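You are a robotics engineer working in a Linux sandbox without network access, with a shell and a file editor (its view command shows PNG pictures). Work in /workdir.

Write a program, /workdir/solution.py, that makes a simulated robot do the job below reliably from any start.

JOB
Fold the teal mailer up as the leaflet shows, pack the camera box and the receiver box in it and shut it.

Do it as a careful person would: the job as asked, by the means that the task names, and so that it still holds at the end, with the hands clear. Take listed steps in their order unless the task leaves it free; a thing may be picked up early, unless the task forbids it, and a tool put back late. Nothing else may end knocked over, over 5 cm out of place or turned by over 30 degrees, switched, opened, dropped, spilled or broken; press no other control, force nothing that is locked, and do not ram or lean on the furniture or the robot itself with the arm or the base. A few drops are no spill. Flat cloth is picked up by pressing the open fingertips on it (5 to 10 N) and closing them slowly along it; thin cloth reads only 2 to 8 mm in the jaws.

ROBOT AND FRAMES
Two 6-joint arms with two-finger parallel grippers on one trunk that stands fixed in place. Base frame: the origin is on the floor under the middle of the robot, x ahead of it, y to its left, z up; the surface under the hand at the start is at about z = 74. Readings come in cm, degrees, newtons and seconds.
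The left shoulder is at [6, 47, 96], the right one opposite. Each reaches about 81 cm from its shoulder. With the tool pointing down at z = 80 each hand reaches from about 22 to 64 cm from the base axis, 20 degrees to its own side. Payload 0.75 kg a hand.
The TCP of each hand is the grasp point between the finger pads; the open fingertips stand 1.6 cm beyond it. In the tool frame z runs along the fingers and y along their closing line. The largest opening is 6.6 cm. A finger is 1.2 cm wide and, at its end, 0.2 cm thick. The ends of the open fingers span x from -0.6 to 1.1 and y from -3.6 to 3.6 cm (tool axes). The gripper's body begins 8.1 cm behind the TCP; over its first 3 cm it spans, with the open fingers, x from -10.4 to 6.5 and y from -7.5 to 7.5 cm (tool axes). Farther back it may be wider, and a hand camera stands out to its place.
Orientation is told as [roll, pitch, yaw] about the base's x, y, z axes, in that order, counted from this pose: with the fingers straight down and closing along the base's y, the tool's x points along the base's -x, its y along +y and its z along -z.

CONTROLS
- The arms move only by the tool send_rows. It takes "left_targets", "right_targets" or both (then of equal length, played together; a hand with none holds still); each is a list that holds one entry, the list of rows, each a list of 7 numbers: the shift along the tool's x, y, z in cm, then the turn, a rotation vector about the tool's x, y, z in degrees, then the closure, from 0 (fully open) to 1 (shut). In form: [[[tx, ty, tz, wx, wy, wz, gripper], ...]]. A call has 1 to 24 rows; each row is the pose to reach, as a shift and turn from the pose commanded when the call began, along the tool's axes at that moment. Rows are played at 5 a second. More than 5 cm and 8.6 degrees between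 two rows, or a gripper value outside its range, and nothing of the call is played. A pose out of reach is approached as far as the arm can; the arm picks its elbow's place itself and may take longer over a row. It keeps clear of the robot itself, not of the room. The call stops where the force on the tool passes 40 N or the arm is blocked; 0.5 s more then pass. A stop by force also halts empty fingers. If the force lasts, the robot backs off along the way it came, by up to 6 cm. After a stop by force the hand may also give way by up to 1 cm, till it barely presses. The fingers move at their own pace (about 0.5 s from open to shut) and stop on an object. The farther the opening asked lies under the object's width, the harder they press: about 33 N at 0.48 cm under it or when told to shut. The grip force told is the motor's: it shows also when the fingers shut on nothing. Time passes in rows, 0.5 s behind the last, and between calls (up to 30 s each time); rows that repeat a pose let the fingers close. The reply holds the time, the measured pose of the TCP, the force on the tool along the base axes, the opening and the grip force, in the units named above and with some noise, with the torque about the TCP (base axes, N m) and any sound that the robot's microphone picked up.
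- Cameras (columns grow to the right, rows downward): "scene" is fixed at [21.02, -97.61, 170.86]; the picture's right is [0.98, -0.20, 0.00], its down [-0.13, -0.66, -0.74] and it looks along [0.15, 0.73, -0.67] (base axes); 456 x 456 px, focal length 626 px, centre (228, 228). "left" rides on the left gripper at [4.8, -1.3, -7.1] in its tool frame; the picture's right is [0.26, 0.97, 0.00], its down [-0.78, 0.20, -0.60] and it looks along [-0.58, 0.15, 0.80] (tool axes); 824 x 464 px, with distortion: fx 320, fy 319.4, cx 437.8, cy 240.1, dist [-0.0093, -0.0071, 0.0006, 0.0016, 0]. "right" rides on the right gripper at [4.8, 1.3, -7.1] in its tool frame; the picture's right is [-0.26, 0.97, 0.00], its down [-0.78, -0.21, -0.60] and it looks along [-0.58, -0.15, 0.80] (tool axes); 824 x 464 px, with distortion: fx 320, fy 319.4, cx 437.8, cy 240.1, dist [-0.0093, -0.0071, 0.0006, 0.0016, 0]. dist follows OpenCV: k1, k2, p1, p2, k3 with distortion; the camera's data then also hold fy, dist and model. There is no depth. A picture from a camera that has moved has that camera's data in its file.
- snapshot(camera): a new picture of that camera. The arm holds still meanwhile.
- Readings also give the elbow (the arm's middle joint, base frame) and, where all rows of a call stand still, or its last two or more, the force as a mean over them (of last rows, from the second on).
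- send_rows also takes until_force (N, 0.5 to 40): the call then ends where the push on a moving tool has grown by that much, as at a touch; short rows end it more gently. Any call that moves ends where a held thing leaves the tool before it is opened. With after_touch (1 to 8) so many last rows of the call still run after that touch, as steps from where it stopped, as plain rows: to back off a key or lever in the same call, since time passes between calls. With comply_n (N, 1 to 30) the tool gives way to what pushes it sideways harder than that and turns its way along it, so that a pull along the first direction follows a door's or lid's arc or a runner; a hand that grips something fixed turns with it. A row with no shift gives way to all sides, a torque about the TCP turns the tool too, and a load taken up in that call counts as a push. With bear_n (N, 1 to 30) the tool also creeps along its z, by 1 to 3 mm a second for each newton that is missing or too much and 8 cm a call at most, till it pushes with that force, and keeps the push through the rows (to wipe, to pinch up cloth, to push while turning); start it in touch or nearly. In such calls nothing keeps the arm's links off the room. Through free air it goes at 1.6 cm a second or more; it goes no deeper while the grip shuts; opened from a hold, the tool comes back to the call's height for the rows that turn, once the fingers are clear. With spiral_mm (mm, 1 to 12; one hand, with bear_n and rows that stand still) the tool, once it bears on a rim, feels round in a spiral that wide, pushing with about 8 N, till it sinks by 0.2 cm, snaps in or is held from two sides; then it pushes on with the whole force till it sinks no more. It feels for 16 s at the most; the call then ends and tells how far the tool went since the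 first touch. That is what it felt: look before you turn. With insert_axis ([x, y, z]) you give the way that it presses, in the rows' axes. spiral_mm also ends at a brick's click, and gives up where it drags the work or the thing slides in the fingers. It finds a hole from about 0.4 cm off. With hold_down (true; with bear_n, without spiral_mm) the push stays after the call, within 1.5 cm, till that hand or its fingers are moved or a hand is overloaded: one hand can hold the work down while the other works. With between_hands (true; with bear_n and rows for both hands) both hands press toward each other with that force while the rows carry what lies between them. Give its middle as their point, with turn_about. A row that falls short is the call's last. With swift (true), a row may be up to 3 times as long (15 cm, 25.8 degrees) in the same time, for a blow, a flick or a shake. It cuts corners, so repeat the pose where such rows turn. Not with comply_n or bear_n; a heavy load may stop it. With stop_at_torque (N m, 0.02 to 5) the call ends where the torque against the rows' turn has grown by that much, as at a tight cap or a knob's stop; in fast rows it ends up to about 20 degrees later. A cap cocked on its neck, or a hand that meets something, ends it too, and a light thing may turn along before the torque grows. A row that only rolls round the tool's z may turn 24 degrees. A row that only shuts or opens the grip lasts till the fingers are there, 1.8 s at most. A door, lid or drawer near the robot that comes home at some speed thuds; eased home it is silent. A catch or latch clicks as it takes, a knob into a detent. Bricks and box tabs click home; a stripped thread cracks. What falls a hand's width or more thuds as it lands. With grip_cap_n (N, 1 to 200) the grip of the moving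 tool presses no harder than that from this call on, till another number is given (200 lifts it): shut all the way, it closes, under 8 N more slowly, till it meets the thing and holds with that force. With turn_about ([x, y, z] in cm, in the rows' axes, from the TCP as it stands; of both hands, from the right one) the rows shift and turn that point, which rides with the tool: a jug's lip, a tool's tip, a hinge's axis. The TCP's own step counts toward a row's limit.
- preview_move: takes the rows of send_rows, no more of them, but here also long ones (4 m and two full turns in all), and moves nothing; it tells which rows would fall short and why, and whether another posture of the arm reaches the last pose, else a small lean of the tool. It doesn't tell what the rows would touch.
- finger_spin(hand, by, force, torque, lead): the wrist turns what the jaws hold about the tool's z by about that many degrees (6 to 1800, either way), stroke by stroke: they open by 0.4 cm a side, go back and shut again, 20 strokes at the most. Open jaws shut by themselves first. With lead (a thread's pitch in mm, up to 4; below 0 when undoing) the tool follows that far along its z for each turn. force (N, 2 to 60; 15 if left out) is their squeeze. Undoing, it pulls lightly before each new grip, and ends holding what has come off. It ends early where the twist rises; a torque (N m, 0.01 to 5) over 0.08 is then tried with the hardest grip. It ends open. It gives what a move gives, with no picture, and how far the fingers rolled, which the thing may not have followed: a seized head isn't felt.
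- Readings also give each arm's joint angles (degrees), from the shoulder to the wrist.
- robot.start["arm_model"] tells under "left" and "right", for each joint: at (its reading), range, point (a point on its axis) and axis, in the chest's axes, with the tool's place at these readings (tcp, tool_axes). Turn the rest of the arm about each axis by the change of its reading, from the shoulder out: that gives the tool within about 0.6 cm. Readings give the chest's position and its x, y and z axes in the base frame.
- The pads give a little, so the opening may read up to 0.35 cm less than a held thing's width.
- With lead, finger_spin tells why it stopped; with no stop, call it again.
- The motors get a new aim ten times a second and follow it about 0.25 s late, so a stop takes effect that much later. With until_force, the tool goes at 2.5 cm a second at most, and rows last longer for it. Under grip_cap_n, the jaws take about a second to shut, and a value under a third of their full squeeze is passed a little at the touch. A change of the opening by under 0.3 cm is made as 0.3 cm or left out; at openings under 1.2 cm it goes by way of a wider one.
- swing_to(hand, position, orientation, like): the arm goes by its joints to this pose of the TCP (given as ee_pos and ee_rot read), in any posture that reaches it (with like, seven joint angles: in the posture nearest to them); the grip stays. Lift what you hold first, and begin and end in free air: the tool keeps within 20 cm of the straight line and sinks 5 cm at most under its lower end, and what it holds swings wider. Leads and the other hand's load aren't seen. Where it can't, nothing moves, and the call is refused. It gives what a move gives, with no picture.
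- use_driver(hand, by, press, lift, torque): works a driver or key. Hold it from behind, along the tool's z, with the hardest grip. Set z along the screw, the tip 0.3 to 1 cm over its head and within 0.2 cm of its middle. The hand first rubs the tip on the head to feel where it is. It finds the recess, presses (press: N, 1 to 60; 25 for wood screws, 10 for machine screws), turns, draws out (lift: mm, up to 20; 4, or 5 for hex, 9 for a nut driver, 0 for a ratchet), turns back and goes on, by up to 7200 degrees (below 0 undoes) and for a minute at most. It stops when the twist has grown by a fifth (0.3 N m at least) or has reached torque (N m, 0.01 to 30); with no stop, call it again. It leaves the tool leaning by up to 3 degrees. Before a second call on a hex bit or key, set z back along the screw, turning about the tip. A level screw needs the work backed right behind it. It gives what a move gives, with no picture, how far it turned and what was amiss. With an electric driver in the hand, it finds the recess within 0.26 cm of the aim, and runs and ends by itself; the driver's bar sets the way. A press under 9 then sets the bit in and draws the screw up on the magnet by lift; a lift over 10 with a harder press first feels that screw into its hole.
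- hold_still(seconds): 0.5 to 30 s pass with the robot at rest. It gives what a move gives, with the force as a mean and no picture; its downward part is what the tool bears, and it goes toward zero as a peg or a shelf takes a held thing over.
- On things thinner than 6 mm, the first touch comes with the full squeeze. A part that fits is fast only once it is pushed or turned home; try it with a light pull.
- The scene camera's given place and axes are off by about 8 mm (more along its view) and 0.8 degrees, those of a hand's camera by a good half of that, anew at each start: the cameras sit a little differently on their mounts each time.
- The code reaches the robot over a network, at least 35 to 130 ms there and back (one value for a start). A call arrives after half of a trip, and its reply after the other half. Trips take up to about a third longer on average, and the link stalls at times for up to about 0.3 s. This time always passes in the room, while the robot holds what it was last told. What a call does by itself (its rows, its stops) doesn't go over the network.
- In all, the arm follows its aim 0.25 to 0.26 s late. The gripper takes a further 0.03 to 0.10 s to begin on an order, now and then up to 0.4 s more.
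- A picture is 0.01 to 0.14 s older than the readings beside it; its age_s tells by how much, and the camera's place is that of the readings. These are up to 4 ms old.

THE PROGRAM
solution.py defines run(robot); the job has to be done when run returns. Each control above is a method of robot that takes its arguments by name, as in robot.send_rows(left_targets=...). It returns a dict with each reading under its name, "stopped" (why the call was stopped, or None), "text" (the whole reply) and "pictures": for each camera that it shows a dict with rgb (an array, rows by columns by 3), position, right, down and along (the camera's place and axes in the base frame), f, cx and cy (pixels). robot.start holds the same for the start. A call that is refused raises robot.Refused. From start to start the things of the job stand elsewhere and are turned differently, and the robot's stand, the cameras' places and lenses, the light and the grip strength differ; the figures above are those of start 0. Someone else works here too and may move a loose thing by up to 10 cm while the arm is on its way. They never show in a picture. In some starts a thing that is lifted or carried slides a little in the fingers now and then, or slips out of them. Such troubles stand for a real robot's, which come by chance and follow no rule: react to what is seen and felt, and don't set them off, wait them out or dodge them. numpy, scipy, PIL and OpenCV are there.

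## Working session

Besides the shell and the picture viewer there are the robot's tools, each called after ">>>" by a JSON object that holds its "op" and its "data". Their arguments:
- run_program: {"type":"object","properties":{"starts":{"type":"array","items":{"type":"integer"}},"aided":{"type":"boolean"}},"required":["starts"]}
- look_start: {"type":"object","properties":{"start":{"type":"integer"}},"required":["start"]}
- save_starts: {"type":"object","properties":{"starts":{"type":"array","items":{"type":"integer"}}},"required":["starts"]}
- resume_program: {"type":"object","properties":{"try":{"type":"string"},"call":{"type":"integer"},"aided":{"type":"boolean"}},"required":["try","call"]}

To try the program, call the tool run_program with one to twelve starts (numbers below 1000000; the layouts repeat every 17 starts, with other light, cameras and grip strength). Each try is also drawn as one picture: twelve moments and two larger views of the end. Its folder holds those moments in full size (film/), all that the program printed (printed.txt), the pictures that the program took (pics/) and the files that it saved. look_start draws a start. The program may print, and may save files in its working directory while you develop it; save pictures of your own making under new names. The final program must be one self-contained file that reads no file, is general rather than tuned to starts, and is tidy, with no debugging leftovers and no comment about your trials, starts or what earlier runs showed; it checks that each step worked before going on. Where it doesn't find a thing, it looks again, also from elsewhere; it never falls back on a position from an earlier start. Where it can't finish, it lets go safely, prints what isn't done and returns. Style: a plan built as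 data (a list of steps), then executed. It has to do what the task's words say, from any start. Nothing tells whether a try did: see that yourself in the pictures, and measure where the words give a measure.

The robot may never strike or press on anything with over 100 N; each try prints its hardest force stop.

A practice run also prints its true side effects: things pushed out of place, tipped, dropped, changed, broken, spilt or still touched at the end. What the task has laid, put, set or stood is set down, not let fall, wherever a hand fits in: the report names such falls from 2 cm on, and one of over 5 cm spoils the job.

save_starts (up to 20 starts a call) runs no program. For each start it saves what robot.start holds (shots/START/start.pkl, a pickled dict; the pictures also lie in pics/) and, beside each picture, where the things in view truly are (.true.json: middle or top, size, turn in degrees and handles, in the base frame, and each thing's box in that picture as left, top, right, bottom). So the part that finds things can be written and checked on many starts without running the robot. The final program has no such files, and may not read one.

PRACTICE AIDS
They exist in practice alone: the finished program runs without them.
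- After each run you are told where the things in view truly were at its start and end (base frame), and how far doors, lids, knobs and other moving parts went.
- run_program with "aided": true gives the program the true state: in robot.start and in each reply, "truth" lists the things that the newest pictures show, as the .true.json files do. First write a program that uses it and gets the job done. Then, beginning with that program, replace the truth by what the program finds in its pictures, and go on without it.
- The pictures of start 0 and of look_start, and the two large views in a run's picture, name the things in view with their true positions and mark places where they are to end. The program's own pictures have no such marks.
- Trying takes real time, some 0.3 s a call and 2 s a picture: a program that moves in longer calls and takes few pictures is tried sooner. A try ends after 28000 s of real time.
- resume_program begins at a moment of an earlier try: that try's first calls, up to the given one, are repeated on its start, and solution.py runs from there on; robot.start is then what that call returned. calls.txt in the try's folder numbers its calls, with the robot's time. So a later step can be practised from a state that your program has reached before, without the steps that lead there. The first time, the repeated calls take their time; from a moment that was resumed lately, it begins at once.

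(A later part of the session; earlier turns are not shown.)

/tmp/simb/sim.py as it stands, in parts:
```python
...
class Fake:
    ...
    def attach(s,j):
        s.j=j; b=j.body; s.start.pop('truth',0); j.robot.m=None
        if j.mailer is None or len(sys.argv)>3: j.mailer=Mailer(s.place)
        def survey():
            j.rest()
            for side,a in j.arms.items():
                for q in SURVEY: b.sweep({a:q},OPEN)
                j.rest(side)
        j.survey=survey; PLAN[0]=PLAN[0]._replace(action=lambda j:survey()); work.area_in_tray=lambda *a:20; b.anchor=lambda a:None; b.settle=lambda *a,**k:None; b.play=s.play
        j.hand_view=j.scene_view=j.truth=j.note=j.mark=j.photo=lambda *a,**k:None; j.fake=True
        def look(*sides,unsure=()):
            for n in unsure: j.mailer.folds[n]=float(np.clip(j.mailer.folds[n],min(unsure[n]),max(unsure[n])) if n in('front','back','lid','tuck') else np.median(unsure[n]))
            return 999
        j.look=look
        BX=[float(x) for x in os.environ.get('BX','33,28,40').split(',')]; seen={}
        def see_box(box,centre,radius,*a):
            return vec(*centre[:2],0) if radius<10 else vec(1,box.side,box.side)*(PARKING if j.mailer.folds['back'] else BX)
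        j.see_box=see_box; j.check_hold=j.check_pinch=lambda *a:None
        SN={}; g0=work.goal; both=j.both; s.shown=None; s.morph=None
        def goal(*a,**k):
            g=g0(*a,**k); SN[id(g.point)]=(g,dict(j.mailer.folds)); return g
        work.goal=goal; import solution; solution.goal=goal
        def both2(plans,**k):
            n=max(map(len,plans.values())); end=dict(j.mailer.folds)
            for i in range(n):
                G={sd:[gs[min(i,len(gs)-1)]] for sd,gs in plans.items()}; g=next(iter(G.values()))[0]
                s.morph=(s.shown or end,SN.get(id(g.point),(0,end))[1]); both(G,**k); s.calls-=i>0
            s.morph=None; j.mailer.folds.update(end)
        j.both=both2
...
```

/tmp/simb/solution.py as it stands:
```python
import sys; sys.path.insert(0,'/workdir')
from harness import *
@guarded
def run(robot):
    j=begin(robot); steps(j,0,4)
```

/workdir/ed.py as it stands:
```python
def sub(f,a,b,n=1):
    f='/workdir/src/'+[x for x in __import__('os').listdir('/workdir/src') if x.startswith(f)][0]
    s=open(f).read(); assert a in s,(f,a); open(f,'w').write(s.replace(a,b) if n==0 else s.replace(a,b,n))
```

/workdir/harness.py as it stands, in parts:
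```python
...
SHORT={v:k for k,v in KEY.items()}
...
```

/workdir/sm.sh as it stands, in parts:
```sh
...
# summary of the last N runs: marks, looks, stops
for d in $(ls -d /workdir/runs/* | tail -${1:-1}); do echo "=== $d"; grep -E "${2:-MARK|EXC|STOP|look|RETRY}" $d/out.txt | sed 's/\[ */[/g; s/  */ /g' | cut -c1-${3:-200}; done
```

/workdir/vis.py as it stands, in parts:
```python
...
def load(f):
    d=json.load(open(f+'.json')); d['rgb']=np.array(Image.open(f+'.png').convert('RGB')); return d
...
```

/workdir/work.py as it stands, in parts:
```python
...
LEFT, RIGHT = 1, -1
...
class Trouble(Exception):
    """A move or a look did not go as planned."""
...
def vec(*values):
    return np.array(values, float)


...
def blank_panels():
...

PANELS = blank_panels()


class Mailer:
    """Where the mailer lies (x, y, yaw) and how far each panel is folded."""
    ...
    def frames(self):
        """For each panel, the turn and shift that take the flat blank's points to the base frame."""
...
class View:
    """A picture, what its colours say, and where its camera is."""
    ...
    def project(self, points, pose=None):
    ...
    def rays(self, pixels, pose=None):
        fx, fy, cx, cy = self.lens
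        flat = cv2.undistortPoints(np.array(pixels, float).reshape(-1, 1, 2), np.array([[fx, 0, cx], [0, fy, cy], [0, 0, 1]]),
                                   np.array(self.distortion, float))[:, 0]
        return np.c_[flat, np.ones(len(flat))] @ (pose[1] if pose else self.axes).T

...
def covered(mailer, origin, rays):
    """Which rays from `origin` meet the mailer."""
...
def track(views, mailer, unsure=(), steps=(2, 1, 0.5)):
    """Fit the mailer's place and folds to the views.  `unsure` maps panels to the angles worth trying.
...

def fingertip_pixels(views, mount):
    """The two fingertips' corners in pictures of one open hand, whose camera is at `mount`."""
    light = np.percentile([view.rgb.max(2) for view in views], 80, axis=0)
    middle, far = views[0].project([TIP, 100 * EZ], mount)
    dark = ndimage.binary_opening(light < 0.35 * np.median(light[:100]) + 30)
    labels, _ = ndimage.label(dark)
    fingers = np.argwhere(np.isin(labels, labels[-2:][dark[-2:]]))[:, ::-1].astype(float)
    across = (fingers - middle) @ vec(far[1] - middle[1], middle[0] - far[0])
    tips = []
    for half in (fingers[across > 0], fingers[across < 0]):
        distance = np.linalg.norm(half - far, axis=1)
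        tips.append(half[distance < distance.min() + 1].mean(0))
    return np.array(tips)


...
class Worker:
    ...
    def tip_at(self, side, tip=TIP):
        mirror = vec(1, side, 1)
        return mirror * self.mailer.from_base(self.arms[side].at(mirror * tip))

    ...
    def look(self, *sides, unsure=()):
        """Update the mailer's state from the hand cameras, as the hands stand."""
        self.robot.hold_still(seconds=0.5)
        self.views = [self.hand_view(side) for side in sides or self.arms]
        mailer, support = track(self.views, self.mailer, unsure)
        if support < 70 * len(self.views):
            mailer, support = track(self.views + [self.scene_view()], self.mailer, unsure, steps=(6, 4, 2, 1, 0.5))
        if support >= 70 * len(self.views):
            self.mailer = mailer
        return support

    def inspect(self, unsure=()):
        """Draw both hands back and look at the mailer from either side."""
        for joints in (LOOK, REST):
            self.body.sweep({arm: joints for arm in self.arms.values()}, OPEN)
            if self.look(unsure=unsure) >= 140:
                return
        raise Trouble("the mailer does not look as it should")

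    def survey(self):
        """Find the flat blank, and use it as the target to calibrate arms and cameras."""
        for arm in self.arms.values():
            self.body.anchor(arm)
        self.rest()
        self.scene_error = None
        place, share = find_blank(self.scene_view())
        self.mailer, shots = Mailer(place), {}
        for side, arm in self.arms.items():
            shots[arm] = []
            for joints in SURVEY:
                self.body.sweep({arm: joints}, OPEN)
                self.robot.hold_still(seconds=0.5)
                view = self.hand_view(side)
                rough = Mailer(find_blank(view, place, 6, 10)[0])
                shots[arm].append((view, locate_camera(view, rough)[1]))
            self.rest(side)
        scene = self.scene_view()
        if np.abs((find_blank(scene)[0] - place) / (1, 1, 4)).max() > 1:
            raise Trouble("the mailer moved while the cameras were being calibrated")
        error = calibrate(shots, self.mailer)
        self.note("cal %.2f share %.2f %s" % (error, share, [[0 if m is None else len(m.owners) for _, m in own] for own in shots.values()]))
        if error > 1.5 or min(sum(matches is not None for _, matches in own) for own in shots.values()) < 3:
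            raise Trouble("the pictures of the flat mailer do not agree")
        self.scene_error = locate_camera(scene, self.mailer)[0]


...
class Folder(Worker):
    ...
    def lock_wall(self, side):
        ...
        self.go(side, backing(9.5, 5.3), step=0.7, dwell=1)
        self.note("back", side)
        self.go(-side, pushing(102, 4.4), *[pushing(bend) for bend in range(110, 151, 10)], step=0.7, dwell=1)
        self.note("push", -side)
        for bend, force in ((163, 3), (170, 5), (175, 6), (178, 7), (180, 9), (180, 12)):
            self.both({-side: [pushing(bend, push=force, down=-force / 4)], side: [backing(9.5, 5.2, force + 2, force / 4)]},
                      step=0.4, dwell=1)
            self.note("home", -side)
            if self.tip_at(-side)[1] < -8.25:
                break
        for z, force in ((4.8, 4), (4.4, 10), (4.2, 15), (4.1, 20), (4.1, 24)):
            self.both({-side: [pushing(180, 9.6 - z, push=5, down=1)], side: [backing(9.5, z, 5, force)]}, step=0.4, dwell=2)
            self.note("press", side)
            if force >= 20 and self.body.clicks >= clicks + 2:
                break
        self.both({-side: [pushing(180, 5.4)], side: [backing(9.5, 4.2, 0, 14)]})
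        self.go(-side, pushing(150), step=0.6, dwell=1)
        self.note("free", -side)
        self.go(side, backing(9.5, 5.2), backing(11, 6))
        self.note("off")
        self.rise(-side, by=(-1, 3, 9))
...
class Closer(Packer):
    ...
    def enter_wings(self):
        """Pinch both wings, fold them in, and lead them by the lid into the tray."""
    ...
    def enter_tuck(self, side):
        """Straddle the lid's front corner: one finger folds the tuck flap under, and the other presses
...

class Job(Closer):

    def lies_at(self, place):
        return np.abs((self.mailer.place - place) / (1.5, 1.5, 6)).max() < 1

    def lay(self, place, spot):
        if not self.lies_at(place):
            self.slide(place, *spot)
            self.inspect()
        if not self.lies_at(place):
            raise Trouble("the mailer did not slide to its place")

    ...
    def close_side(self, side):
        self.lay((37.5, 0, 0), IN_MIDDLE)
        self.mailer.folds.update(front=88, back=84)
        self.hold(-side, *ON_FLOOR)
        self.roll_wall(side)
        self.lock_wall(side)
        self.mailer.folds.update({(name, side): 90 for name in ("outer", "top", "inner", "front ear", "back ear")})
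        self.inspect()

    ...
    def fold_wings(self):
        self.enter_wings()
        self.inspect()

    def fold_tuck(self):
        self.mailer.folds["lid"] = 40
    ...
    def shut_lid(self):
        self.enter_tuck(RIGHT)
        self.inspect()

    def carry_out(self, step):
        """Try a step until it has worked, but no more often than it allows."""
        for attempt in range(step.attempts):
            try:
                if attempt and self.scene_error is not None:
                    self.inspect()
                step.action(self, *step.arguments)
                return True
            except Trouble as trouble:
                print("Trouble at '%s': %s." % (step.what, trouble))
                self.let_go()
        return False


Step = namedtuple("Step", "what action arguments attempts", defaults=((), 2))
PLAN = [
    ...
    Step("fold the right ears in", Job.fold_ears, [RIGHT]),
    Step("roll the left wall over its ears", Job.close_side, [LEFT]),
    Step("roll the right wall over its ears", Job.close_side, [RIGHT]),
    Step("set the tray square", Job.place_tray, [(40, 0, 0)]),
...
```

```bash
cd /workdir && for s in 3 5 7 8 16; do echo "=== $s";  sed -n '/## 11/,/## 13/p' runs/100_start$s/out.txt | sed 's/\[ */[/g; s/  */ /g' | grep -E ' (home|press|NOTE) ' | awk '{printf "%s", ($2=="home"? "H" $5 "/" $11 " " : ($2=="press"? "P" $6 " " : ($1=="NOTE"? "*" : "")))} $2=="press"{p=1} END{print ""}'; done; sed -n '/## 11/,/## 12/p' runs/100_start7/out.txt | sed 's/\[ */[/g; s/  */ /g' | tail -22 | cut -c1-170
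```

```text
=== 3
H-7./11 H-7.3/17 H-7.9/F[-6 H-8.6/14 P5.5] *P5.2] P5. P5. H-7./F[-5 H-7.2/F[-6 H-7.5/20 H-7.9/17 H-8.8/15 P5.6] *P5.3] P5.1] P5.1] 
=== 5
H-7.2/10 H-7.7/12 H-8.3/F[-5 P5.6] P5.4] *P5.3] P5.1] H-6.7/10 H-7.1/16 H-7.5/17 H-7.9/19 H-8.4/18 P5.4] *P5.2] P5. P5. 
=== 7
H-7.1/9 H-7.5/17 H-8.1/F[-6 H-8.5/F[-7 P5.5] *P5.2] P5.1] P5. H-6.9/11 H-7.3/F[-8 H-7.5/20 H-7.9/19 H-8.8/17 *P5.5] P5.3] P5.1] P5.1] 
=== 8
H-7.2/F[-2 H-7.7/12 H-8.2/F[-4 H-8.4/15 P5.6] P5.4] P5.3] *P5.2] H-6.8/12 H-7.1/F[-7 H-7.4/F[-7 H-7.9/18 H-8.6/18 P5.5] *P5.1] P5. P4.9] 
=== 16
H-7.2/F[-4 H-7.7/F[-3 H-8./F[-5 H-8.7/13 P5.5] *P5.3] P5.1] P5.1] H-6.9/F[-6 H-7.2/F[-6 H-7.6/15 H-7.9/15 H-8.8/16 P5.4] *P5.1] P5. P4.9] 
274 bend l tip[-4.1 7.5 7.1] e[-0.3 0.3 -0.5] F[-3 6 6] w6.55/0 Lt=63 Li=30
275 bend l tip[-4. 6.8 6.8] e[-0.2 0.4 -0.5] F[-3 6 6] w6.55/0 LFe=91 Lt=69 Li=29 LBe=90
276 shut l tip[-4.1 6.7 6.8] e[-0.3 0.3 -0.4] F[0 -1 3] w0.00/21 LFe=88 Lt=71 Li=31 Lo=81 LBe=88
278 over r tip[-0.6 -3.8 5.3] e[-0.2 -0.1 0.1] F[3 -6 1] w0.00/23 Lt=68 Li=47 Lo=82 LBe=90 M=(36.8,0.2,74.1,1.0,0)
279 left l tip[-3.8 15.4 10.3] e[-0. -0. -0.] F[4 -3 -5] w0.00/21 Li=46
286 back l tip[-1.2 9.2 6.2] e[0.1 0.4 -0.1] F[-4 5 3] w4.60/1 LFe=89 Lt=70 Li=43 Lo=84 LBe=88 M=(36.9,0.1,74.1,0.0,0)
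287 push r tip[0.4 -5.6 2. ] e[0.2 0.4 -0.1] F[-4 5 3] w0.00/22 B=84 Lt=88 Li=59 Lo=88 LBe=89 M=(37.4,0.4,74.2,-2.0,0)
288 home r tip[0.3 -7.1 1.9] e[-0. -0.1 0.3] F[-4 9 5] w0.00/23 Lt=89 Li=75 Lo=89 LBe=90 M=(37.4,0.1,74.1,-2.0,0)
289 home r tip[0.6 -7.5 1.9] e[0.3 0.2 0.4] F[-7 17 5] w0.00/23 LFe=90 Lt=80 Li=86 Lo=90 M=(37.6,0.4,74.1,-3.0,0)
290 home r tip[0.5 -8.1 2. ] e[0.2 0. 0.5] F[-6 15 4] w0.00/22 Lt=70 Li=105 M=(37.5,0.3,74.2,-2.0,0)
291 home r tip[0.3 -8.5 2. ] e[0. -0.1 0.6] F[-7 17 3] w0.00/23 Li=110 M=(37.5,0.2,74.2,-1.0,0)
292 press l tip[-1.6 8.7 5.5] e[-0.4 -0.1 -0.3] F[-2 4 4] w4.64/2 Lt=71 Li=109 M=(37.4,0.2,74.2,-1.0,1)
 NOTE 293 heard : click, click
293 press l tip[-1.6 8.7 5.2] e[-0.3 -0.1 -0.1] F[-3 6 15] w4.80/6 B=87 Lt=83 Li=98 F=88 M=(37.4,0.3,74.1,-1.0,0)
294 press l tip[-1.6 8.7 5.1] e[-0.3 -0.1 -0.1] F[-2 6 19] w4.84/7 B=88 Lt=94 Li=86 M=(37.4,0.3,74.2,-1.0,0)
295 press l tip[-1.5 8.7 5. ] e[-0.3 -0.1 -0. ] F[0 5 26] w4.84/7 
297 free r tip[0.1 -5.7 1.9] e[-0. 0.2 -0.2] F[5 -7 -5] w0.00/23 
298 off Lt=93 M=(37.1,0.4,74.1,-3.0,0)
300 clear 
304 look [37.6 0.1 -3.2] d [0.5 -0.3 -0.2] n 401 F=87/88 B=88/88 LFe=91/90 LBe=90/90 Lo=89/90 Lt=90/93 Li=90/86 RFe=88/83 RBe=90/85 0.2s
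MARK s11 call 304 t=681 Lo=90 Lt=93 Li=86 LFe=90 RFe=83 LBe=90 RBe=85 F=88 B=88
## 12 roll the right wall over its ears
```

```bash
cd /workdir && cat pic.py | head -40; ls runs/100_start{1,10,15,9,13}/look_3[3-9]* runs/100_start{9,13}/look_4*; cat > tl.py <<'EOF'
from harness import *
def loadlook(f):
    d=pickle.load(open(f,'rb')); V=[]
    for rgb,lens,dist,o,ax in d['views']:
        v=View(dict(rgb=rgb,f=lens[0],fy=lens[1],cx=lens[2]+.5,cy=lens[3]+.5,dist=dist,position=o,right=ax[:,0],down=ax[:,1],along=ax[:,2])); V.append(v)
    d['views']=V; return d
def show(d,m,n,tag=''):
    print(tag,'d',np.round(m.place-vec(*d['m']['centre'][:2],d['m']['yaw']+90),1),'n',n,' '.join('%s=%.0f/%.0f'%(SHORT[k],v,d['A'].get(SHORT[k],-99)) for k,v in m.folds.items() if v))
EOF
```

```text
from harness import *
import json
from PIL import Image
def loadpic(f):
    d=json.load(open(f[:-4]+'.json')); d['rgb']=np.array(Image.open(f).convert('RGB')); return d
def jobof(mark):
    r,n=mark.split(':'); return pickle.load(open('/workdir/runs/%s/mark_%s.pkl'%(r,n),'rb'))[0]
runs/100_start1/look_331.pkl
runs/100_start10/look_330.pkl
runs/100_start13/look_383.pkl
runs/100_start15/look_356.pkl
runs/100_start9/look_348.pkl
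runs/100_start9/look_411.pklls: cannot access 'runs/100_start13/look_4*': No such file or directory
```

```bash
cd /workdir && cat > t22.py <<'EOF'
from tl import *
for f,side in (('1/look_331',1),('10/look_330',1),('15/look_356',1),('13/look_383',-1),('9/look_411',-1)):
    d=loadlook('runs/100_start%s.pkl'%f); print(f)
    m=d['mailer']
    show(d,*track(d['views'],m),'plain ')
    U={(n,side):range(0,91,15) for n in ('inner','top','outer')}
    t=time.time(); r=track(d['views'],m,U); show(d,*r,'unsure')
    show(d,*track(d['views'],r[0],U),'twice ')
    m2=Mailer(m.place,m.folds); m2.folds.update({('outer',side):40,('top',side):45,('inner',side):15})
    show(d,*track(d['views'],m2,U,steps=(4,2,1,.5)),'guess '); print(time.time()-t)
EOF
python3 t22.py | cut -c1-170
```

```text
1/look_331
plain  d [ 1.4  0.8 -4.5] n 169 F=84/75 B=79/74 LFe=84/67 LBe=88/68 Lo=94/24 Lt=83/50 Li=67/16 RFe=89/84 RBe=87/86
unsure d [ 1.3  0.8 -4.4] n 165 F=89/75 B=79/74 LFe=85/67 LBe=90/68 Lo=80/24 Lt=36/50 Li=-9/16 RFe=89/84 RBe=87/86
twice  d [ 1.   0.5 -3.1] n 187 F=89/75 B=77/74 LFe=85/67 LBe=90/68 Lo=31/24 Lt=20/50 Li=6/16 RFe=89/84 RBe=85/86
guess  d [ 0.2 -0.1 -0.2] n 313 F=76/75 B=74/74 LFe=86/67 LBe=83/68 Lo=49/24 Lt=31/50 Li=-14/16 RFe=89/84 RBe=88/86
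0.9735090732574463
10/look_330
plain  d [ 1.1  0.2 -2.9] n 164 F=90/73 B=79/74 LFe=86/66 LBe=88/66 Lo=92/27 Lt=83/45 Li=67/15 RFe=88/84 RBe=92/86
unsure d [ 1.5  0.5 -3.4] n 157 F=89/73 B=81/74 LFe=86/66 LBe=89/66 Lo=81/27 Lt=36/45 Li=-9/15 RFe=88/84 RBe=93/86
twice  d [ 0.4 -0.5 -0.2] n 348 F=93/73 B=74/74 LFe=86/66 LBe=84/66 Lo=44/27 Lt=-3/45 Li=1/15 RFe=87/84 RBe=87/86
guess  d [ 1.3  0.3 -3.5] n 146 F=93/73 B=81/74 LFe=86/66 LBe=86/66 Lo=62/27 Lt=25/45 Li=-20/15 RFe=88/84 RBe=92/86
1.1259028911590576
15/look_356
plain  d [ 1.2  0.6 -1.8] n 156 F=88/73 B=77/65 LFe=87/68 LBe=88/68 Lo=83/38 Lt=83/44 Li=67/14 RFe=88/80 RBe=86/84
unsure d [ 1.2  0.6 -1.8] n 155 F=88/73 B=77/65 LFe=87/68 LBe=89/68 Lo=82/38 Lt=50/44 Li=-9/14 RFe=88/80 RBe=86/84
twice  d [0.6 0.3 0.5] n 339 F=88/73 B=65/65 LFe=87/68 LBe=85/68 Lo=37/38 Lt=60/44 Li=-0/14 RFe=86/80 RBe=84/84
guess  d [ 1.3  1.3 -3.1] n 136 F=88/73 B=73/65 LFe=87/68 LBe=92/68 Lo=83/38 Lt=18/44 Li=-13/14 RFe=88/80 RBe=82/84
1.048292875289917
13/look_383
plain  d [-0.4 -0.1 -0.5] n 359 F=89/88 B=88/88 LFe=85/90 LBe=85/90 Lo=88/90 Lt=92/93 Li=90/86 RFe=93/85 RBe=88/85 Ro=95/49 Rt=73/48 Ri=108/1
unsure d [-0.4 -0.1 -0.4] n 366 F=89/88 B=88/88 LFe=85/90 LBe=85/90 Lo=88/90 Lt=92/93 Li=90/86 RFe=93/85 RBe=88/85 Ro=95/49 Rt=39/48 Ri=-5/1
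twice  d [-0.3 -0.2 -0.4] n 398 F=89/88 B=88/88 LFe=84/90 LBe=85/90 Lo=88/90 Lt=95/93 Li=91/86 RFe=93/85 RBe=88/85 Ro=48/49 Rt=43/48 Ri=12/1
guess  d [-0.3 -0.2 -0.4] n 347 F=89/88 B=88/88 LFe=85/90 LBe=85/90 Lo=88/90 Lt=92/93 Li=90/86 RFe=92/85 RBe=88/85 Ro=81/49 Rt=36/48 Ri=27/1
0.9630627632141113
9/look_411
plain  d [ 0.1  0.  -0.8] n 317 F=90/88 B=87/88 LFe=90/90 LBe=85/90 Lo=90/90 Lt=90/94 Li=90/86 RFe=84/85 RBe=89/85 Ro=94/50 Rt=72/41 Ri=108/18
unsure d [ 0.1  0.  -0.9] n 319 F=89/88 B=88/88 LFe=90/90 LBe=83/90 Lo=90/90 Lt=90/94 Li=90/86 RFe=85/85 RBe=88/85 Ro=62/50 Rt=35/41 Ri=-9/18
twice  d [ 0.2  0.  -0.8] n 336 F=87/88 B=88/88 LFe=90/90 LBe=80/90 Lo=90/90 Lt=90/94 Li=90/86 RFe=85/85 RBe=87/85 Ro=48/50 Rt=23/41 Ri=5/18
guess  d [ 0.1  0.  -0.8] n 303 F=88/88 B=88/88 LFe=90/90 LBe=85/90 Lo=90/90 Lt=90/94 Li=90/86 RFe=87/85 RBe=88/85 Ro=54/50 Rt=21/41 Ri=37/18
0.9250121116638184
```

```bash
cd /workdir && cat > t22.py <<'EOF'
from tl import *
for f,side in (('1/look_331',1),('10/look_330',1),('15/look_356',1),('13/look_383',-1),('9/look_411',-1)):
    d=loadlook('runs/100_start%s.pkl'%f); print(f)
    m=d['mailer']
    U={(n,side):range(0,91,15) for n in ('inner','top','outer')}
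    t=time.time(); show(d,*track(d['views'],m,U,steps=(2,2,2,1,.5)),'222   ')
    show(d,*track(d['views'],m,U,steps=(1,1,1,.5)),'111   ')
    r=(m,0)
    for k in range(3): r=track(d['views'],r[0],U)
    show(d,*r,'thrice')
    U.update({('back ear',side):range(60,91,15),('front ear',side):range(60,91,15),'back':range(60,91,10),'front':range(60,91,10)})
    show(d,*track(d['views'],m,U,steps=(2,2,2,1,.5)),'more  '); print(time.time()-t)
EOF
python3 t22.py | cut -c1-130
```

```text
1/look_331
222    d [ 0.3 -0.2 -0.2] n 337 F=91/75 B=73/74 LFe=85/67 LBe=82/68 Lo=36/24 Lt=35/50 Li=7/16 RFe=89/84 RBe=90/86
111    d [ 0.3 -0.2 -0.3] n 314 F=90/75 B=74/74 LFe=85/67 LBe=83/68 Lo=49/24 Lt=2/50 Li=2/16 RFe=89/84 RBe=88/86
thrice d [ 0.3 -0.2 -0.3] n 353 F=94/75 B=74/74 LFe=85/67 LBe=85/68 Lo=23/24 Lt=53/50 Li=14/16 RFe=89/84 RBe=87/86
more   d [ 0.3 -0.3 -0.1] n 344 F=75/75 B=73/74 LFe=52/67 LBe=62/68 Lo=43/24 Lt=2/50 Li=-2/16 RFe=89/84 RBe=88/86
2.7975265979766846
10/look_330
222    d [ 0.4 -0.5 -0.1] n 369 F=74/73 B=74/74 LFe=86/66 LBe=83/66 Lo=37/27 Lt=2/45 Li=11/15 RFe=88/84 RBe=86/86
111    d [ 1.2  0.2 -3. ] n 156 F=95/73 B=80/74 LFe=87/66 LBe=86/66 Lo=44/27 Lt=-2/45 Li=1/15 RFe=88/84 RBe=92/86
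thrice d [ 0.4 -0.5 -0. ] n 351 F=92/73 B=74/74 LFe=86/66 LBe=78/66 Lo=47/27 Lt=-3/45 Li=-5/15 RFe=87/84 RBe=86/86
more   d [ 0.4 -0.5 -0.3] n 391 F=73/73 B=74/74 LFe=51/66 LBe=53/66 Lo=25/27 Lt=52/45 Li=10/15 RFe=88/84 RBe=86/86
3.02419376373291
15/look_356
222    d [0.6 0.3 0.5] n 253 F=88/73 B=72/65 LFe=87/68 LBe=87/68 Lo=39/38 Lt=38/44 Li=21/14 RFe=87/80 RBe=84/84
111    d [ 1.3  1.2 -3.1] n 141 F=88/73 B=73/65 LFe=87/68 LBe=89/68 Lo=55/38 Lt=43/44 Li=15/14 RFe=88/80 RBe=82/84
thrice d [0.6 0.3 0.5] n 348 F=88/73 B=65/65 LFe=87/68 LBe=74/68 Lo=37/38 Lt=59/44 Li=1/14 RFe=85/80 RBe=84/84
more   d [0.6 0.3 0.5] n 355 F=73/73 B=65/65 LFe=51/68 LBe=70/68 Lo=40/38 Lt=0/44 Li=61/14 RFe=86/80 RBe=85/84
2.7474558353424072
13/look_383
222    d [-0.3 -0.1 -0.5] n 385 F=89/88 B=88/88 LFe=85/90 LBe=85/90 Lo=88/90 Lt=92/93 Li=90/86 RFe=92/85 RBe=88/85 Ro=48/49 Rt=48/
111    d [-0.3 -0.1 -0.4] n 381 F=89/88 B=88/88 LFe=85/90 LBe=85/90 Lo=88/90 Lt=92/93 Li=90/86 RFe=92/85 RBe=88/85 Ro=48/49 Rt=48/
thrice d [-0.3 -0.2 -0.4] n 400 F=89/88 B=88/88 LFe=84/90 LBe=85/90 Lo=88/90 Lt=96/93 Li=90/86 RFe=92/85 RBe=88/85 Ro=48/49 Rt=52/
more   d [-0.3 -0.1 -0.4] n 380 F=89/88 B=88/88 LFe=85/90 LBe=85/90 Lo=88/90 Lt=92/93 Li=90/86 RFe=52/85 RBe=62/85 Ro=48/49 Rt=43/
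2.4665887355804443
9/look_411
222    d [ 0.1  0.  -0.9] n 313 F=88/88 B=88/88 LFe=90/90 LBe=84/90 Lo=90/90 Lt=90/94 Li=90/86 RFe=85/85 RBe=88/85 Ro=65/50 Rt=7/4
111    d [ 0.2  0.  -0.8] n 344 F=87/88 B=88/88 LFe=90/90 LBe=83/90 Lo=91/90 Lt=90/94 Li=90/86 RFe=87/85 RBe=87/85 Ro=49/50 Rt=-4/
thrice d [ 0.2  0.  -0.8] n 346 F=87/88 B=88/88 LFe=90/90 LBe=75/90 Lo=90/90 Lt=90/94 Li=90/86 RFe=85/85 RBe=87/85 Ro=48/50 Rt=17/
more   d [ 0.2  0.  -0.8] n 333 F=89/88 B=88/88 LFe=90/90 LBe=83/90 Lo=91/90 Lt=90/94 Li=90/86 RFe=57/85 RBe=52/85 Ro=48/50 Rt=12/
2.344029188156128
```

```bash
cd /workdir && cat > t23.py <<'EOF'
from tl import *
import glob
for f in sorted(glob.glob('runs/09[0-9]*/look_*.pkl')+glob.glob('runs/100*/look_*.pkl')):
    d=loadlook(f)
    if d['mailer'].folds['lid']>10 or d['A'].get('Lid',0)>10:
        m=d['mailer']; U={'lid':range(10,91,10)}; r=(m,0)
        for k in range(3): r=track(d['views'],r[0],U)
        print(f[5:],len(d['views']),'model',[round(m.folds[KEY[k]]) for k in ('Lid','T','Lw','Rw')],'true',[round(d['A'].get(k,-99)) for k in ('Lid','T','Lw','Rw')],'fit',[round(r[0].folds[KEY[k]]) for k in ('Lid','T','Lw','Rw')],r[1],'plain',track(d['views'],m)[1])
EOF
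python3 t23.py
```

```text
090_start6/look_420.pkl 2 model [35, 0, 90, 90] true [40, 0, 88, 88] fit [41, 0, 92, 90] 423 plain 432
090_start6/look_461.pkl 2 model [90, 100, 85, 86] true [69, 47, 89, 89] fit [71, 98, 86, 91] 356 plain 323
090_start6/look_465.pkl 2 model [101, 100, 85, 86] true [69, 47, 89, 89] fit [71, 98, 86, 90] 346 plain 321
091_start6/look_464.pkl 2 model [90, 100, 85, 86] true [22, 46, 79, 79] fit [26, 115, 79, 93] 475 plain 298
091_start6/look_468.pkl 2 model [93, 100, 85, 86] true [22, 46, 79, 79] fit [26, 114, 80, 95] 476 plain 289
092_start6/look_459.pkl 2 model [90, 100, 85, 86] true [23, 56, 59, 53] fit [25, 128, 93, 83] 429 plain 234
092_start6/look_463.pkl 2 model [95, 100, 85, 86] true [23, 56, 59, 53] fit [25, 130, 90, 83] 409 plain 268
093_start6/look_460.pkl 2 model [90, 100, 85, 86] true [23, 58, 53, 52] fit [25, 123, 97, 82] 425 plain 282
093_start6/look_464.pkl 2 model [90, 100, 85, 86] true [23, 58, 53, 52] fit [26, 124, 97, 80] 413 plain 276
094_start6/look_438.pkl 1 model [44, 56, 85, 86] true [43, 56, 89, 88] fit [45, 54, 89, 83] 206 plain 206
094_start6/look_461.pkl 2 model [90, 110, 86, 85] true [92, 88, 89, 89] fit [77, 110, 87, 85] 401 plain 388
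094_start6/look_465.pkl 2 model [101, 110, 86, 85] true [92, 88, 89, 89] fit [77, 110, 87, 86] 401 plain 396
100_start16/look_510.pkl 2 model [38, 0, 90, 90] true [38, 0, 87, 87] fit [39, 0, 92, 89] 482 plain 480
100_start16/look_528.pkl 1 model [44, 56, 89, 89] true [42, 57, 88, 88] fit [38, 56, 88, 86] 229 plain 214
100_start16/look_551.pkl 2 model [90, 110, 91, 88] true [92, 88, 89, 89] fit [80, 110, 92, 89] 439 plain 422
100_start3/look_520.pkl 2 model [38, 0, 90, 90] true [39, 0, 87, 88] fit [41, 0, 95, 90] 458 plain 456
100_start3/look_539.pkl 1 model [44, 56, 92, 90] true [42, 56, 89, 88] fit [43, 54, 96, 88] 212 plain 214
100_start3/look_563.pkl 2 model [90, 110, 94, 89] true [92, 88, 89, 89] fit [79, 110, 95, 89] 442 plain 438
100_start5/look_474.pkl 2 model [38, 0, 90, 90] true [40, 0, 88, 88] fit [40, 0, 89, 92] 466 plain 482
100_start5/look_494.pkl 1 model [44, 56, 86, 85] true [42, 55, 88, 88] fit [38, 59, 85, 80] 244 plain 221
100_start5/look_516.pkl 2 model [90, 110, 87, 84] true [92, 88, 89, 89] fit [77, 110, 87, 85] 435 plain 423
100_start7/look_453.pkl 2 model [38, 0, 90, 90] true [39, 0, 87, 88] fit [40, 0, 95, 91] 416 plain 414
100_start7/look_472.pkl 1 model [44, 56, 91, 90] true [41, 55, 88, 88] fit [39, 57, 89, 85] 243 plain 217
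100_start7/look_496.pkl 2 model [90, 110, 93, 89] true [92, 88, 89, 89] fit [75, 110, 94, 89] 391 plain 383
100_start8/look_479.pkl 2 model [38, 0, 90, 90] true [39, 0, 87, 88] fit [40, 0, 93, 90] 477 plain 477
100_start8/look_495.pkl 1 model [44, 56, 89, 88] true [42, 57, 89, 88] fit [37, 56, 86, 85] 205 plain 203
100_start8/look_519.pkl 2 model [90, 110, 91, 87] true [92, 88, 89, 89] fit [77, 110, 91, 89] 393 plain 373
```

```bash
cd /workdir && cat > t24.py <<'EOF'
from tl import *
from PIL import Image
def overlay(v,m,col=(255,0,0)):
    im=v.rgb.astype(np.uint8).copy(); F=m.frames()
    for n,p in PANELS.items():
        P=np.c_[np.array(p.outline),np.full(len(p.outline),.15)]@F[n][0].T+F[n][1]
        cv2.polylines(im,[np.round(v.project(P)).astype(np.int32)],True,col,1)
    return im
if __name__=='__main__':
  rows=[]
  for f in ('100_start7/look_496','090_start6/look_461'):
    d=loadlook('runs/%s.pkl'%f); m=d['mailer']; m.folds.update(lid=90,tuck=90)
    print([v.origin for v in d['views']],m.place)
    rows.append(np.hstack([overlay(v,m) for v in d['views']]))
  Image.fromarray(np.vstack(rows)).save('pics/lidcheck.png')
EOF
python3 t24.py
```

```text
[array([ 24.75,  23.93, 110.61]), array([ 24.89, -24.53, 110.88])] [40.41 -0.13  3.43]
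[array([ 23.55,  24.54, 110.44]), array([ 25.36, -24.07, 108.99])] [40.04  0.16  0.55]
```

View /workdir/pics/lidcheck.png

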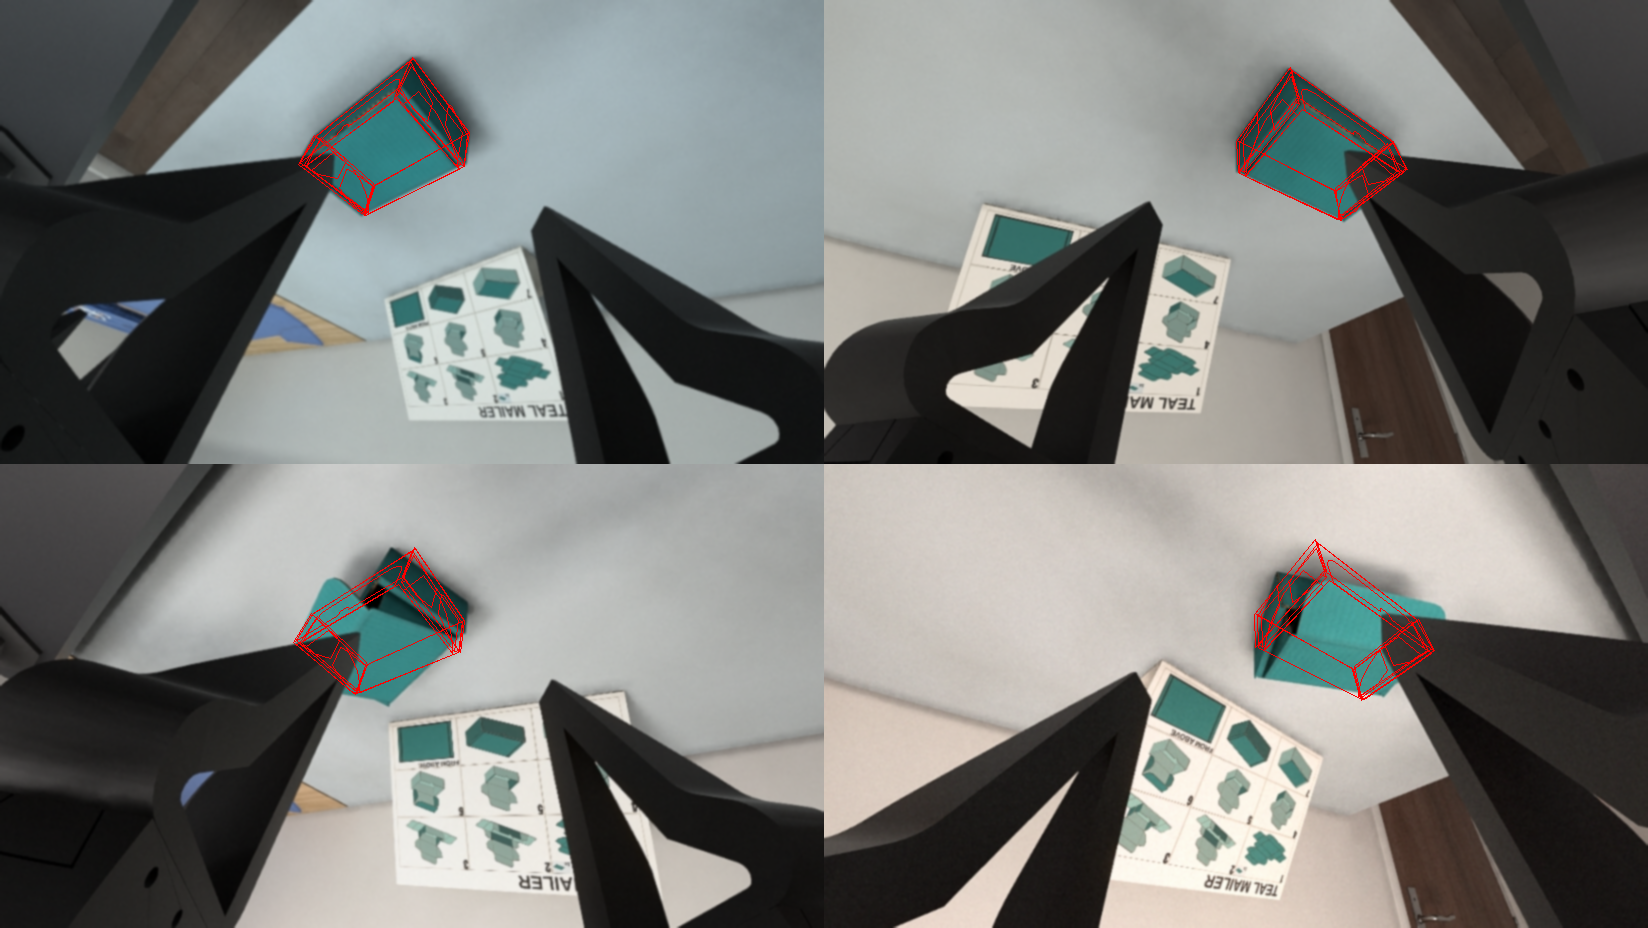

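```bash
cd /workdir && cat > t25.py <<'EOF'
from tl import *
import glob
def stray(view, mailer, step=3):
    teal = view.evidence[::step, ::step] > 0
    pixels = step * np.argwhere(teal)[:, ::-1]
    inside = np.zeros_like(teal)
    inside[teal] = covered(mailer, view.origin, view.rays(pixels))
    whole = ndimage.binary_propagation(inside, mask=teal)
    return (whole & ~ndimage.binary_dilation(inside, iterations=2)).sum() / max(whole.sum(), 1)
for f in sorted(glob.glob('runs/09[0-9]*/look_*.pkl')+glob.glob('runs/100*/look_*.pkl')):
    d=loadlook(f); m=d['mailer']
    if m.folds['lid']>10 and len(d['views'])==2:
        if m.folds['lid']>60: m.folds.update(lid=90,tuck=90)
        r=track(d['views'],m); m2=Mailer(r[0].place,m.folds)
        print(f[5:],'true',[round(d['A'].get(k,-99)) for k in ('Lid','T','Lw','Rw')],r[1],np.round([stray(v,r[0]) for v in d['views']],3),np.round([stray(v,m2) for v in d['views']],3))
EOF
python3 t25.py
```

```text
090_start6/look_420.pkl true [40, 0, 88, 88] 432 [0. 0.] [0. 0.]
090_start6/look_461.pkl true [69, 47, 89, 89] 332 [0.15 0.01] [0.15 0.01]
090_start6/look_465.pkl true [69, 47, 89, 89] 326 [0.15 0.02] [0.15 0.02]
091_start6/look_464.pkl true [22, 46, 79, 79] 302 [0.21 0.33] [0.21 0.34]
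091_start6/look_468.pkl true [22, 46, 79, 79] 299 [0.21 0.33] [0.21 0.33]
092_start6/look_459.pkl true [23, 56, 59, 53] 235 [0.2 0.3] [0.26 0.34]
092_start6/look_463.pkl true [23, 56, 59, 53] 268 [0.2  0.12] [0.2  0.12]
093_start6/look_460.pkl true [23, 58, 53, 52] 290 [0.23 0.32] [0.27 0.34]
093_start6/look_464.pkl true [23, 58, 53, 52] 276 [0.22 0.31] [0.24 0.32]
094_start6/look_461.pkl true [92, 88, 89, 89] 388 [0. 0.] [0. 0.]
094_start6/look_465.pkl true [92, 88, 89, 89] 389 [0. 0.] [0. 0.]
100_start16/look_510.pkl true [38, 0, 87, 87] 480 [0. 0.] [0.01 0.  ]
100_start16/look_551.pkl true [92, 88, 89, 89] 422 [0. 0.] [0. 0.]
100_start3/look_520.pkl true [39, 0, 87, 88] 456 [0. 0.] [0. 0.]
100_start3/look_563.pkl true [92, 88, 89, 89] 438 [0. 0.] [0. 0.]
100_start5/look_474.pkl true [40, 0, 88, 88] 482 [0. 0.] [0. 0.]
100_start5/look_516.pkl true [92, 88, 89, 89] 423 [0. 0.] [0. 0.]
100_start7/look_453.pkl true [39, 0, 87, 88] 414 [0. 0.] [0. 0.]
100_start7/look_496.pkl true [92, 88, 89, 89] 383 [0. 0.] [0. 0.]
100_start8/look_479.pkl true [39, 0, 87, 88] 477 [0. 0.] [0. 0.]
100_start8/look_519.pkl true [92, 88, 89, 89] 373 [0. 0.] [0. 0.]
```

```bash
cd /workdir && python3 - <<'EOF'
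from ed import sub
sub('c','''def fingertip_pixels(''','''def stray_share(view, mailer, step=3):
    """The share of the mailer's teal that lies outside the outline that it should have."""
    teal = view.evidence[::step, ::step] > 0
    inside = np.zeros_like(teal)
    inside[teal] = covered(mailer, view.origin, view.rays(step * np.argwhere(teal)[:, ::-1]))
    whole = ndimage.binary_propagation(inside, mask=teal)
    return (whole & ~ndimage.binary_dilation(inside, iterations=2)).sum() / max(whole.sum(), 1)


def fingertip_pixels(''')
sub('d','''        mailer, support = track(self.views, self.mailer, unsure)
        if support < 70''','''        mailer = self.mailer
        for _ in range(3 if unsure else 1):
            mailer, support = track(self.views, mailer, unsure)
        if support < 70''')
sub('d','''    def survey(self):''','''    def confirm(self, complaint):
        """Make sure that the last look showed nothing of the mailer where it should not be."""
        if max(stray_share(view, self.mailer) for view in self.views) > 0.04:
            raise Trouble(complaint)

    def survey(self):''')
sub('e','''            if self.tip_at(-side)[1] < -8.25:
                break
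''','''            if self.tip_at(-side)[1] < -8.25:
                break
        if np.linalg.norm(self.tip_at(-side)[:2] - (0.3, -8.6)) > 1:
            raise Trouble("the inner wall did not go home")
''')
sub('h','''        self.enter_wings()
        self.inspect()
''','''        self.enter_wings()
        self.inspect()
        self.confirm("the wings did not stay in the tray")
''')
sub('h','''        self.enter_tuck(RIGHT)
        self.inspect()
''','''        self.enter_tuck(RIGHT)
        self.mailer.folds.update(lid=90, tuck=90)
        self.inspect()
        self.confirm("the lid did not stay shut")
''')
sub('h','''                    self.inspect()
                step.action''','''                    self.inspect({name: range(0, 91, 15) for name in step.loose})
                step.action''')
sub('h','''Step = namedtuple("Step", "what action arguments attempts", defaults=((), 2))''','''# A step: what it does, the method that does it, and the panels that a failed attempt leaves anywhere.
Step = namedtuple("Step", "what action arguments loose", defaults=((), ()))''')
sub('h','range(step.attempts)','range(ATTEMPTS)')
sub('h','"""Try a step until it has worked, but no more often than it allows."""','"""Try a step until it has worked; after a failed attempt, let go and look again."""')
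sub('h','''class Job(Closer):''','''ATTEMPTS = 3


class Job(Closer):''')
sub('h','Job.close_side, [LEFT])','Job.close_side, [LEFT], [(name, LEFT) for name in SIDE_WALL])')
sub('h','Job.close_side, [RIGHT])','Job.close_side, [RIGHT], [(name, RIGHT) for name in SIDE_WALL])')
sub('h','for name in ("outer", "top", "inner", "front ear", "back ear")}','for name in SIDE_WALL + EARS}')
sub('b','PANELS = blank_panels()\n','PANELS = blank_panels()\nSIDE_WALL, EARS = ("inner", "top", "outer"), ("front ear", "back ear")\n')
s=open('harness.py').read()
s=s.replace("'n',n,' '.join","'n',n,'s',np.round([stray_share(v,s.mailer) for v in s.views],2),' '.join")
open('harness.py','w').write(s)
EOF
python3 build.py; cat build.py; timeout 500 python3 - <<'EOF' 2>&1 | tail -3
import re
s=open('/workdir/sim.py').read()
if 'j.confirm' not in s:
    s=s.replace("j.check_hold=j.check_pinch=","j.confirm=j.check_hold=j.check_pinch=")
    open('/workdir/sim.py','w').write(s)
EOF
python3 sim.py | tail -2
```

```text
import glob
src=''.join(open(f).read() for f in sorted(glob.glob('/workdir/src/*.py')))
open('/workdir/work.py','w').write(src)
crease_tuck:1243 fold_tuck:1362 carry_out:1380 {r SWtip-T: 2.1}
calls 327 rows 3279
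```

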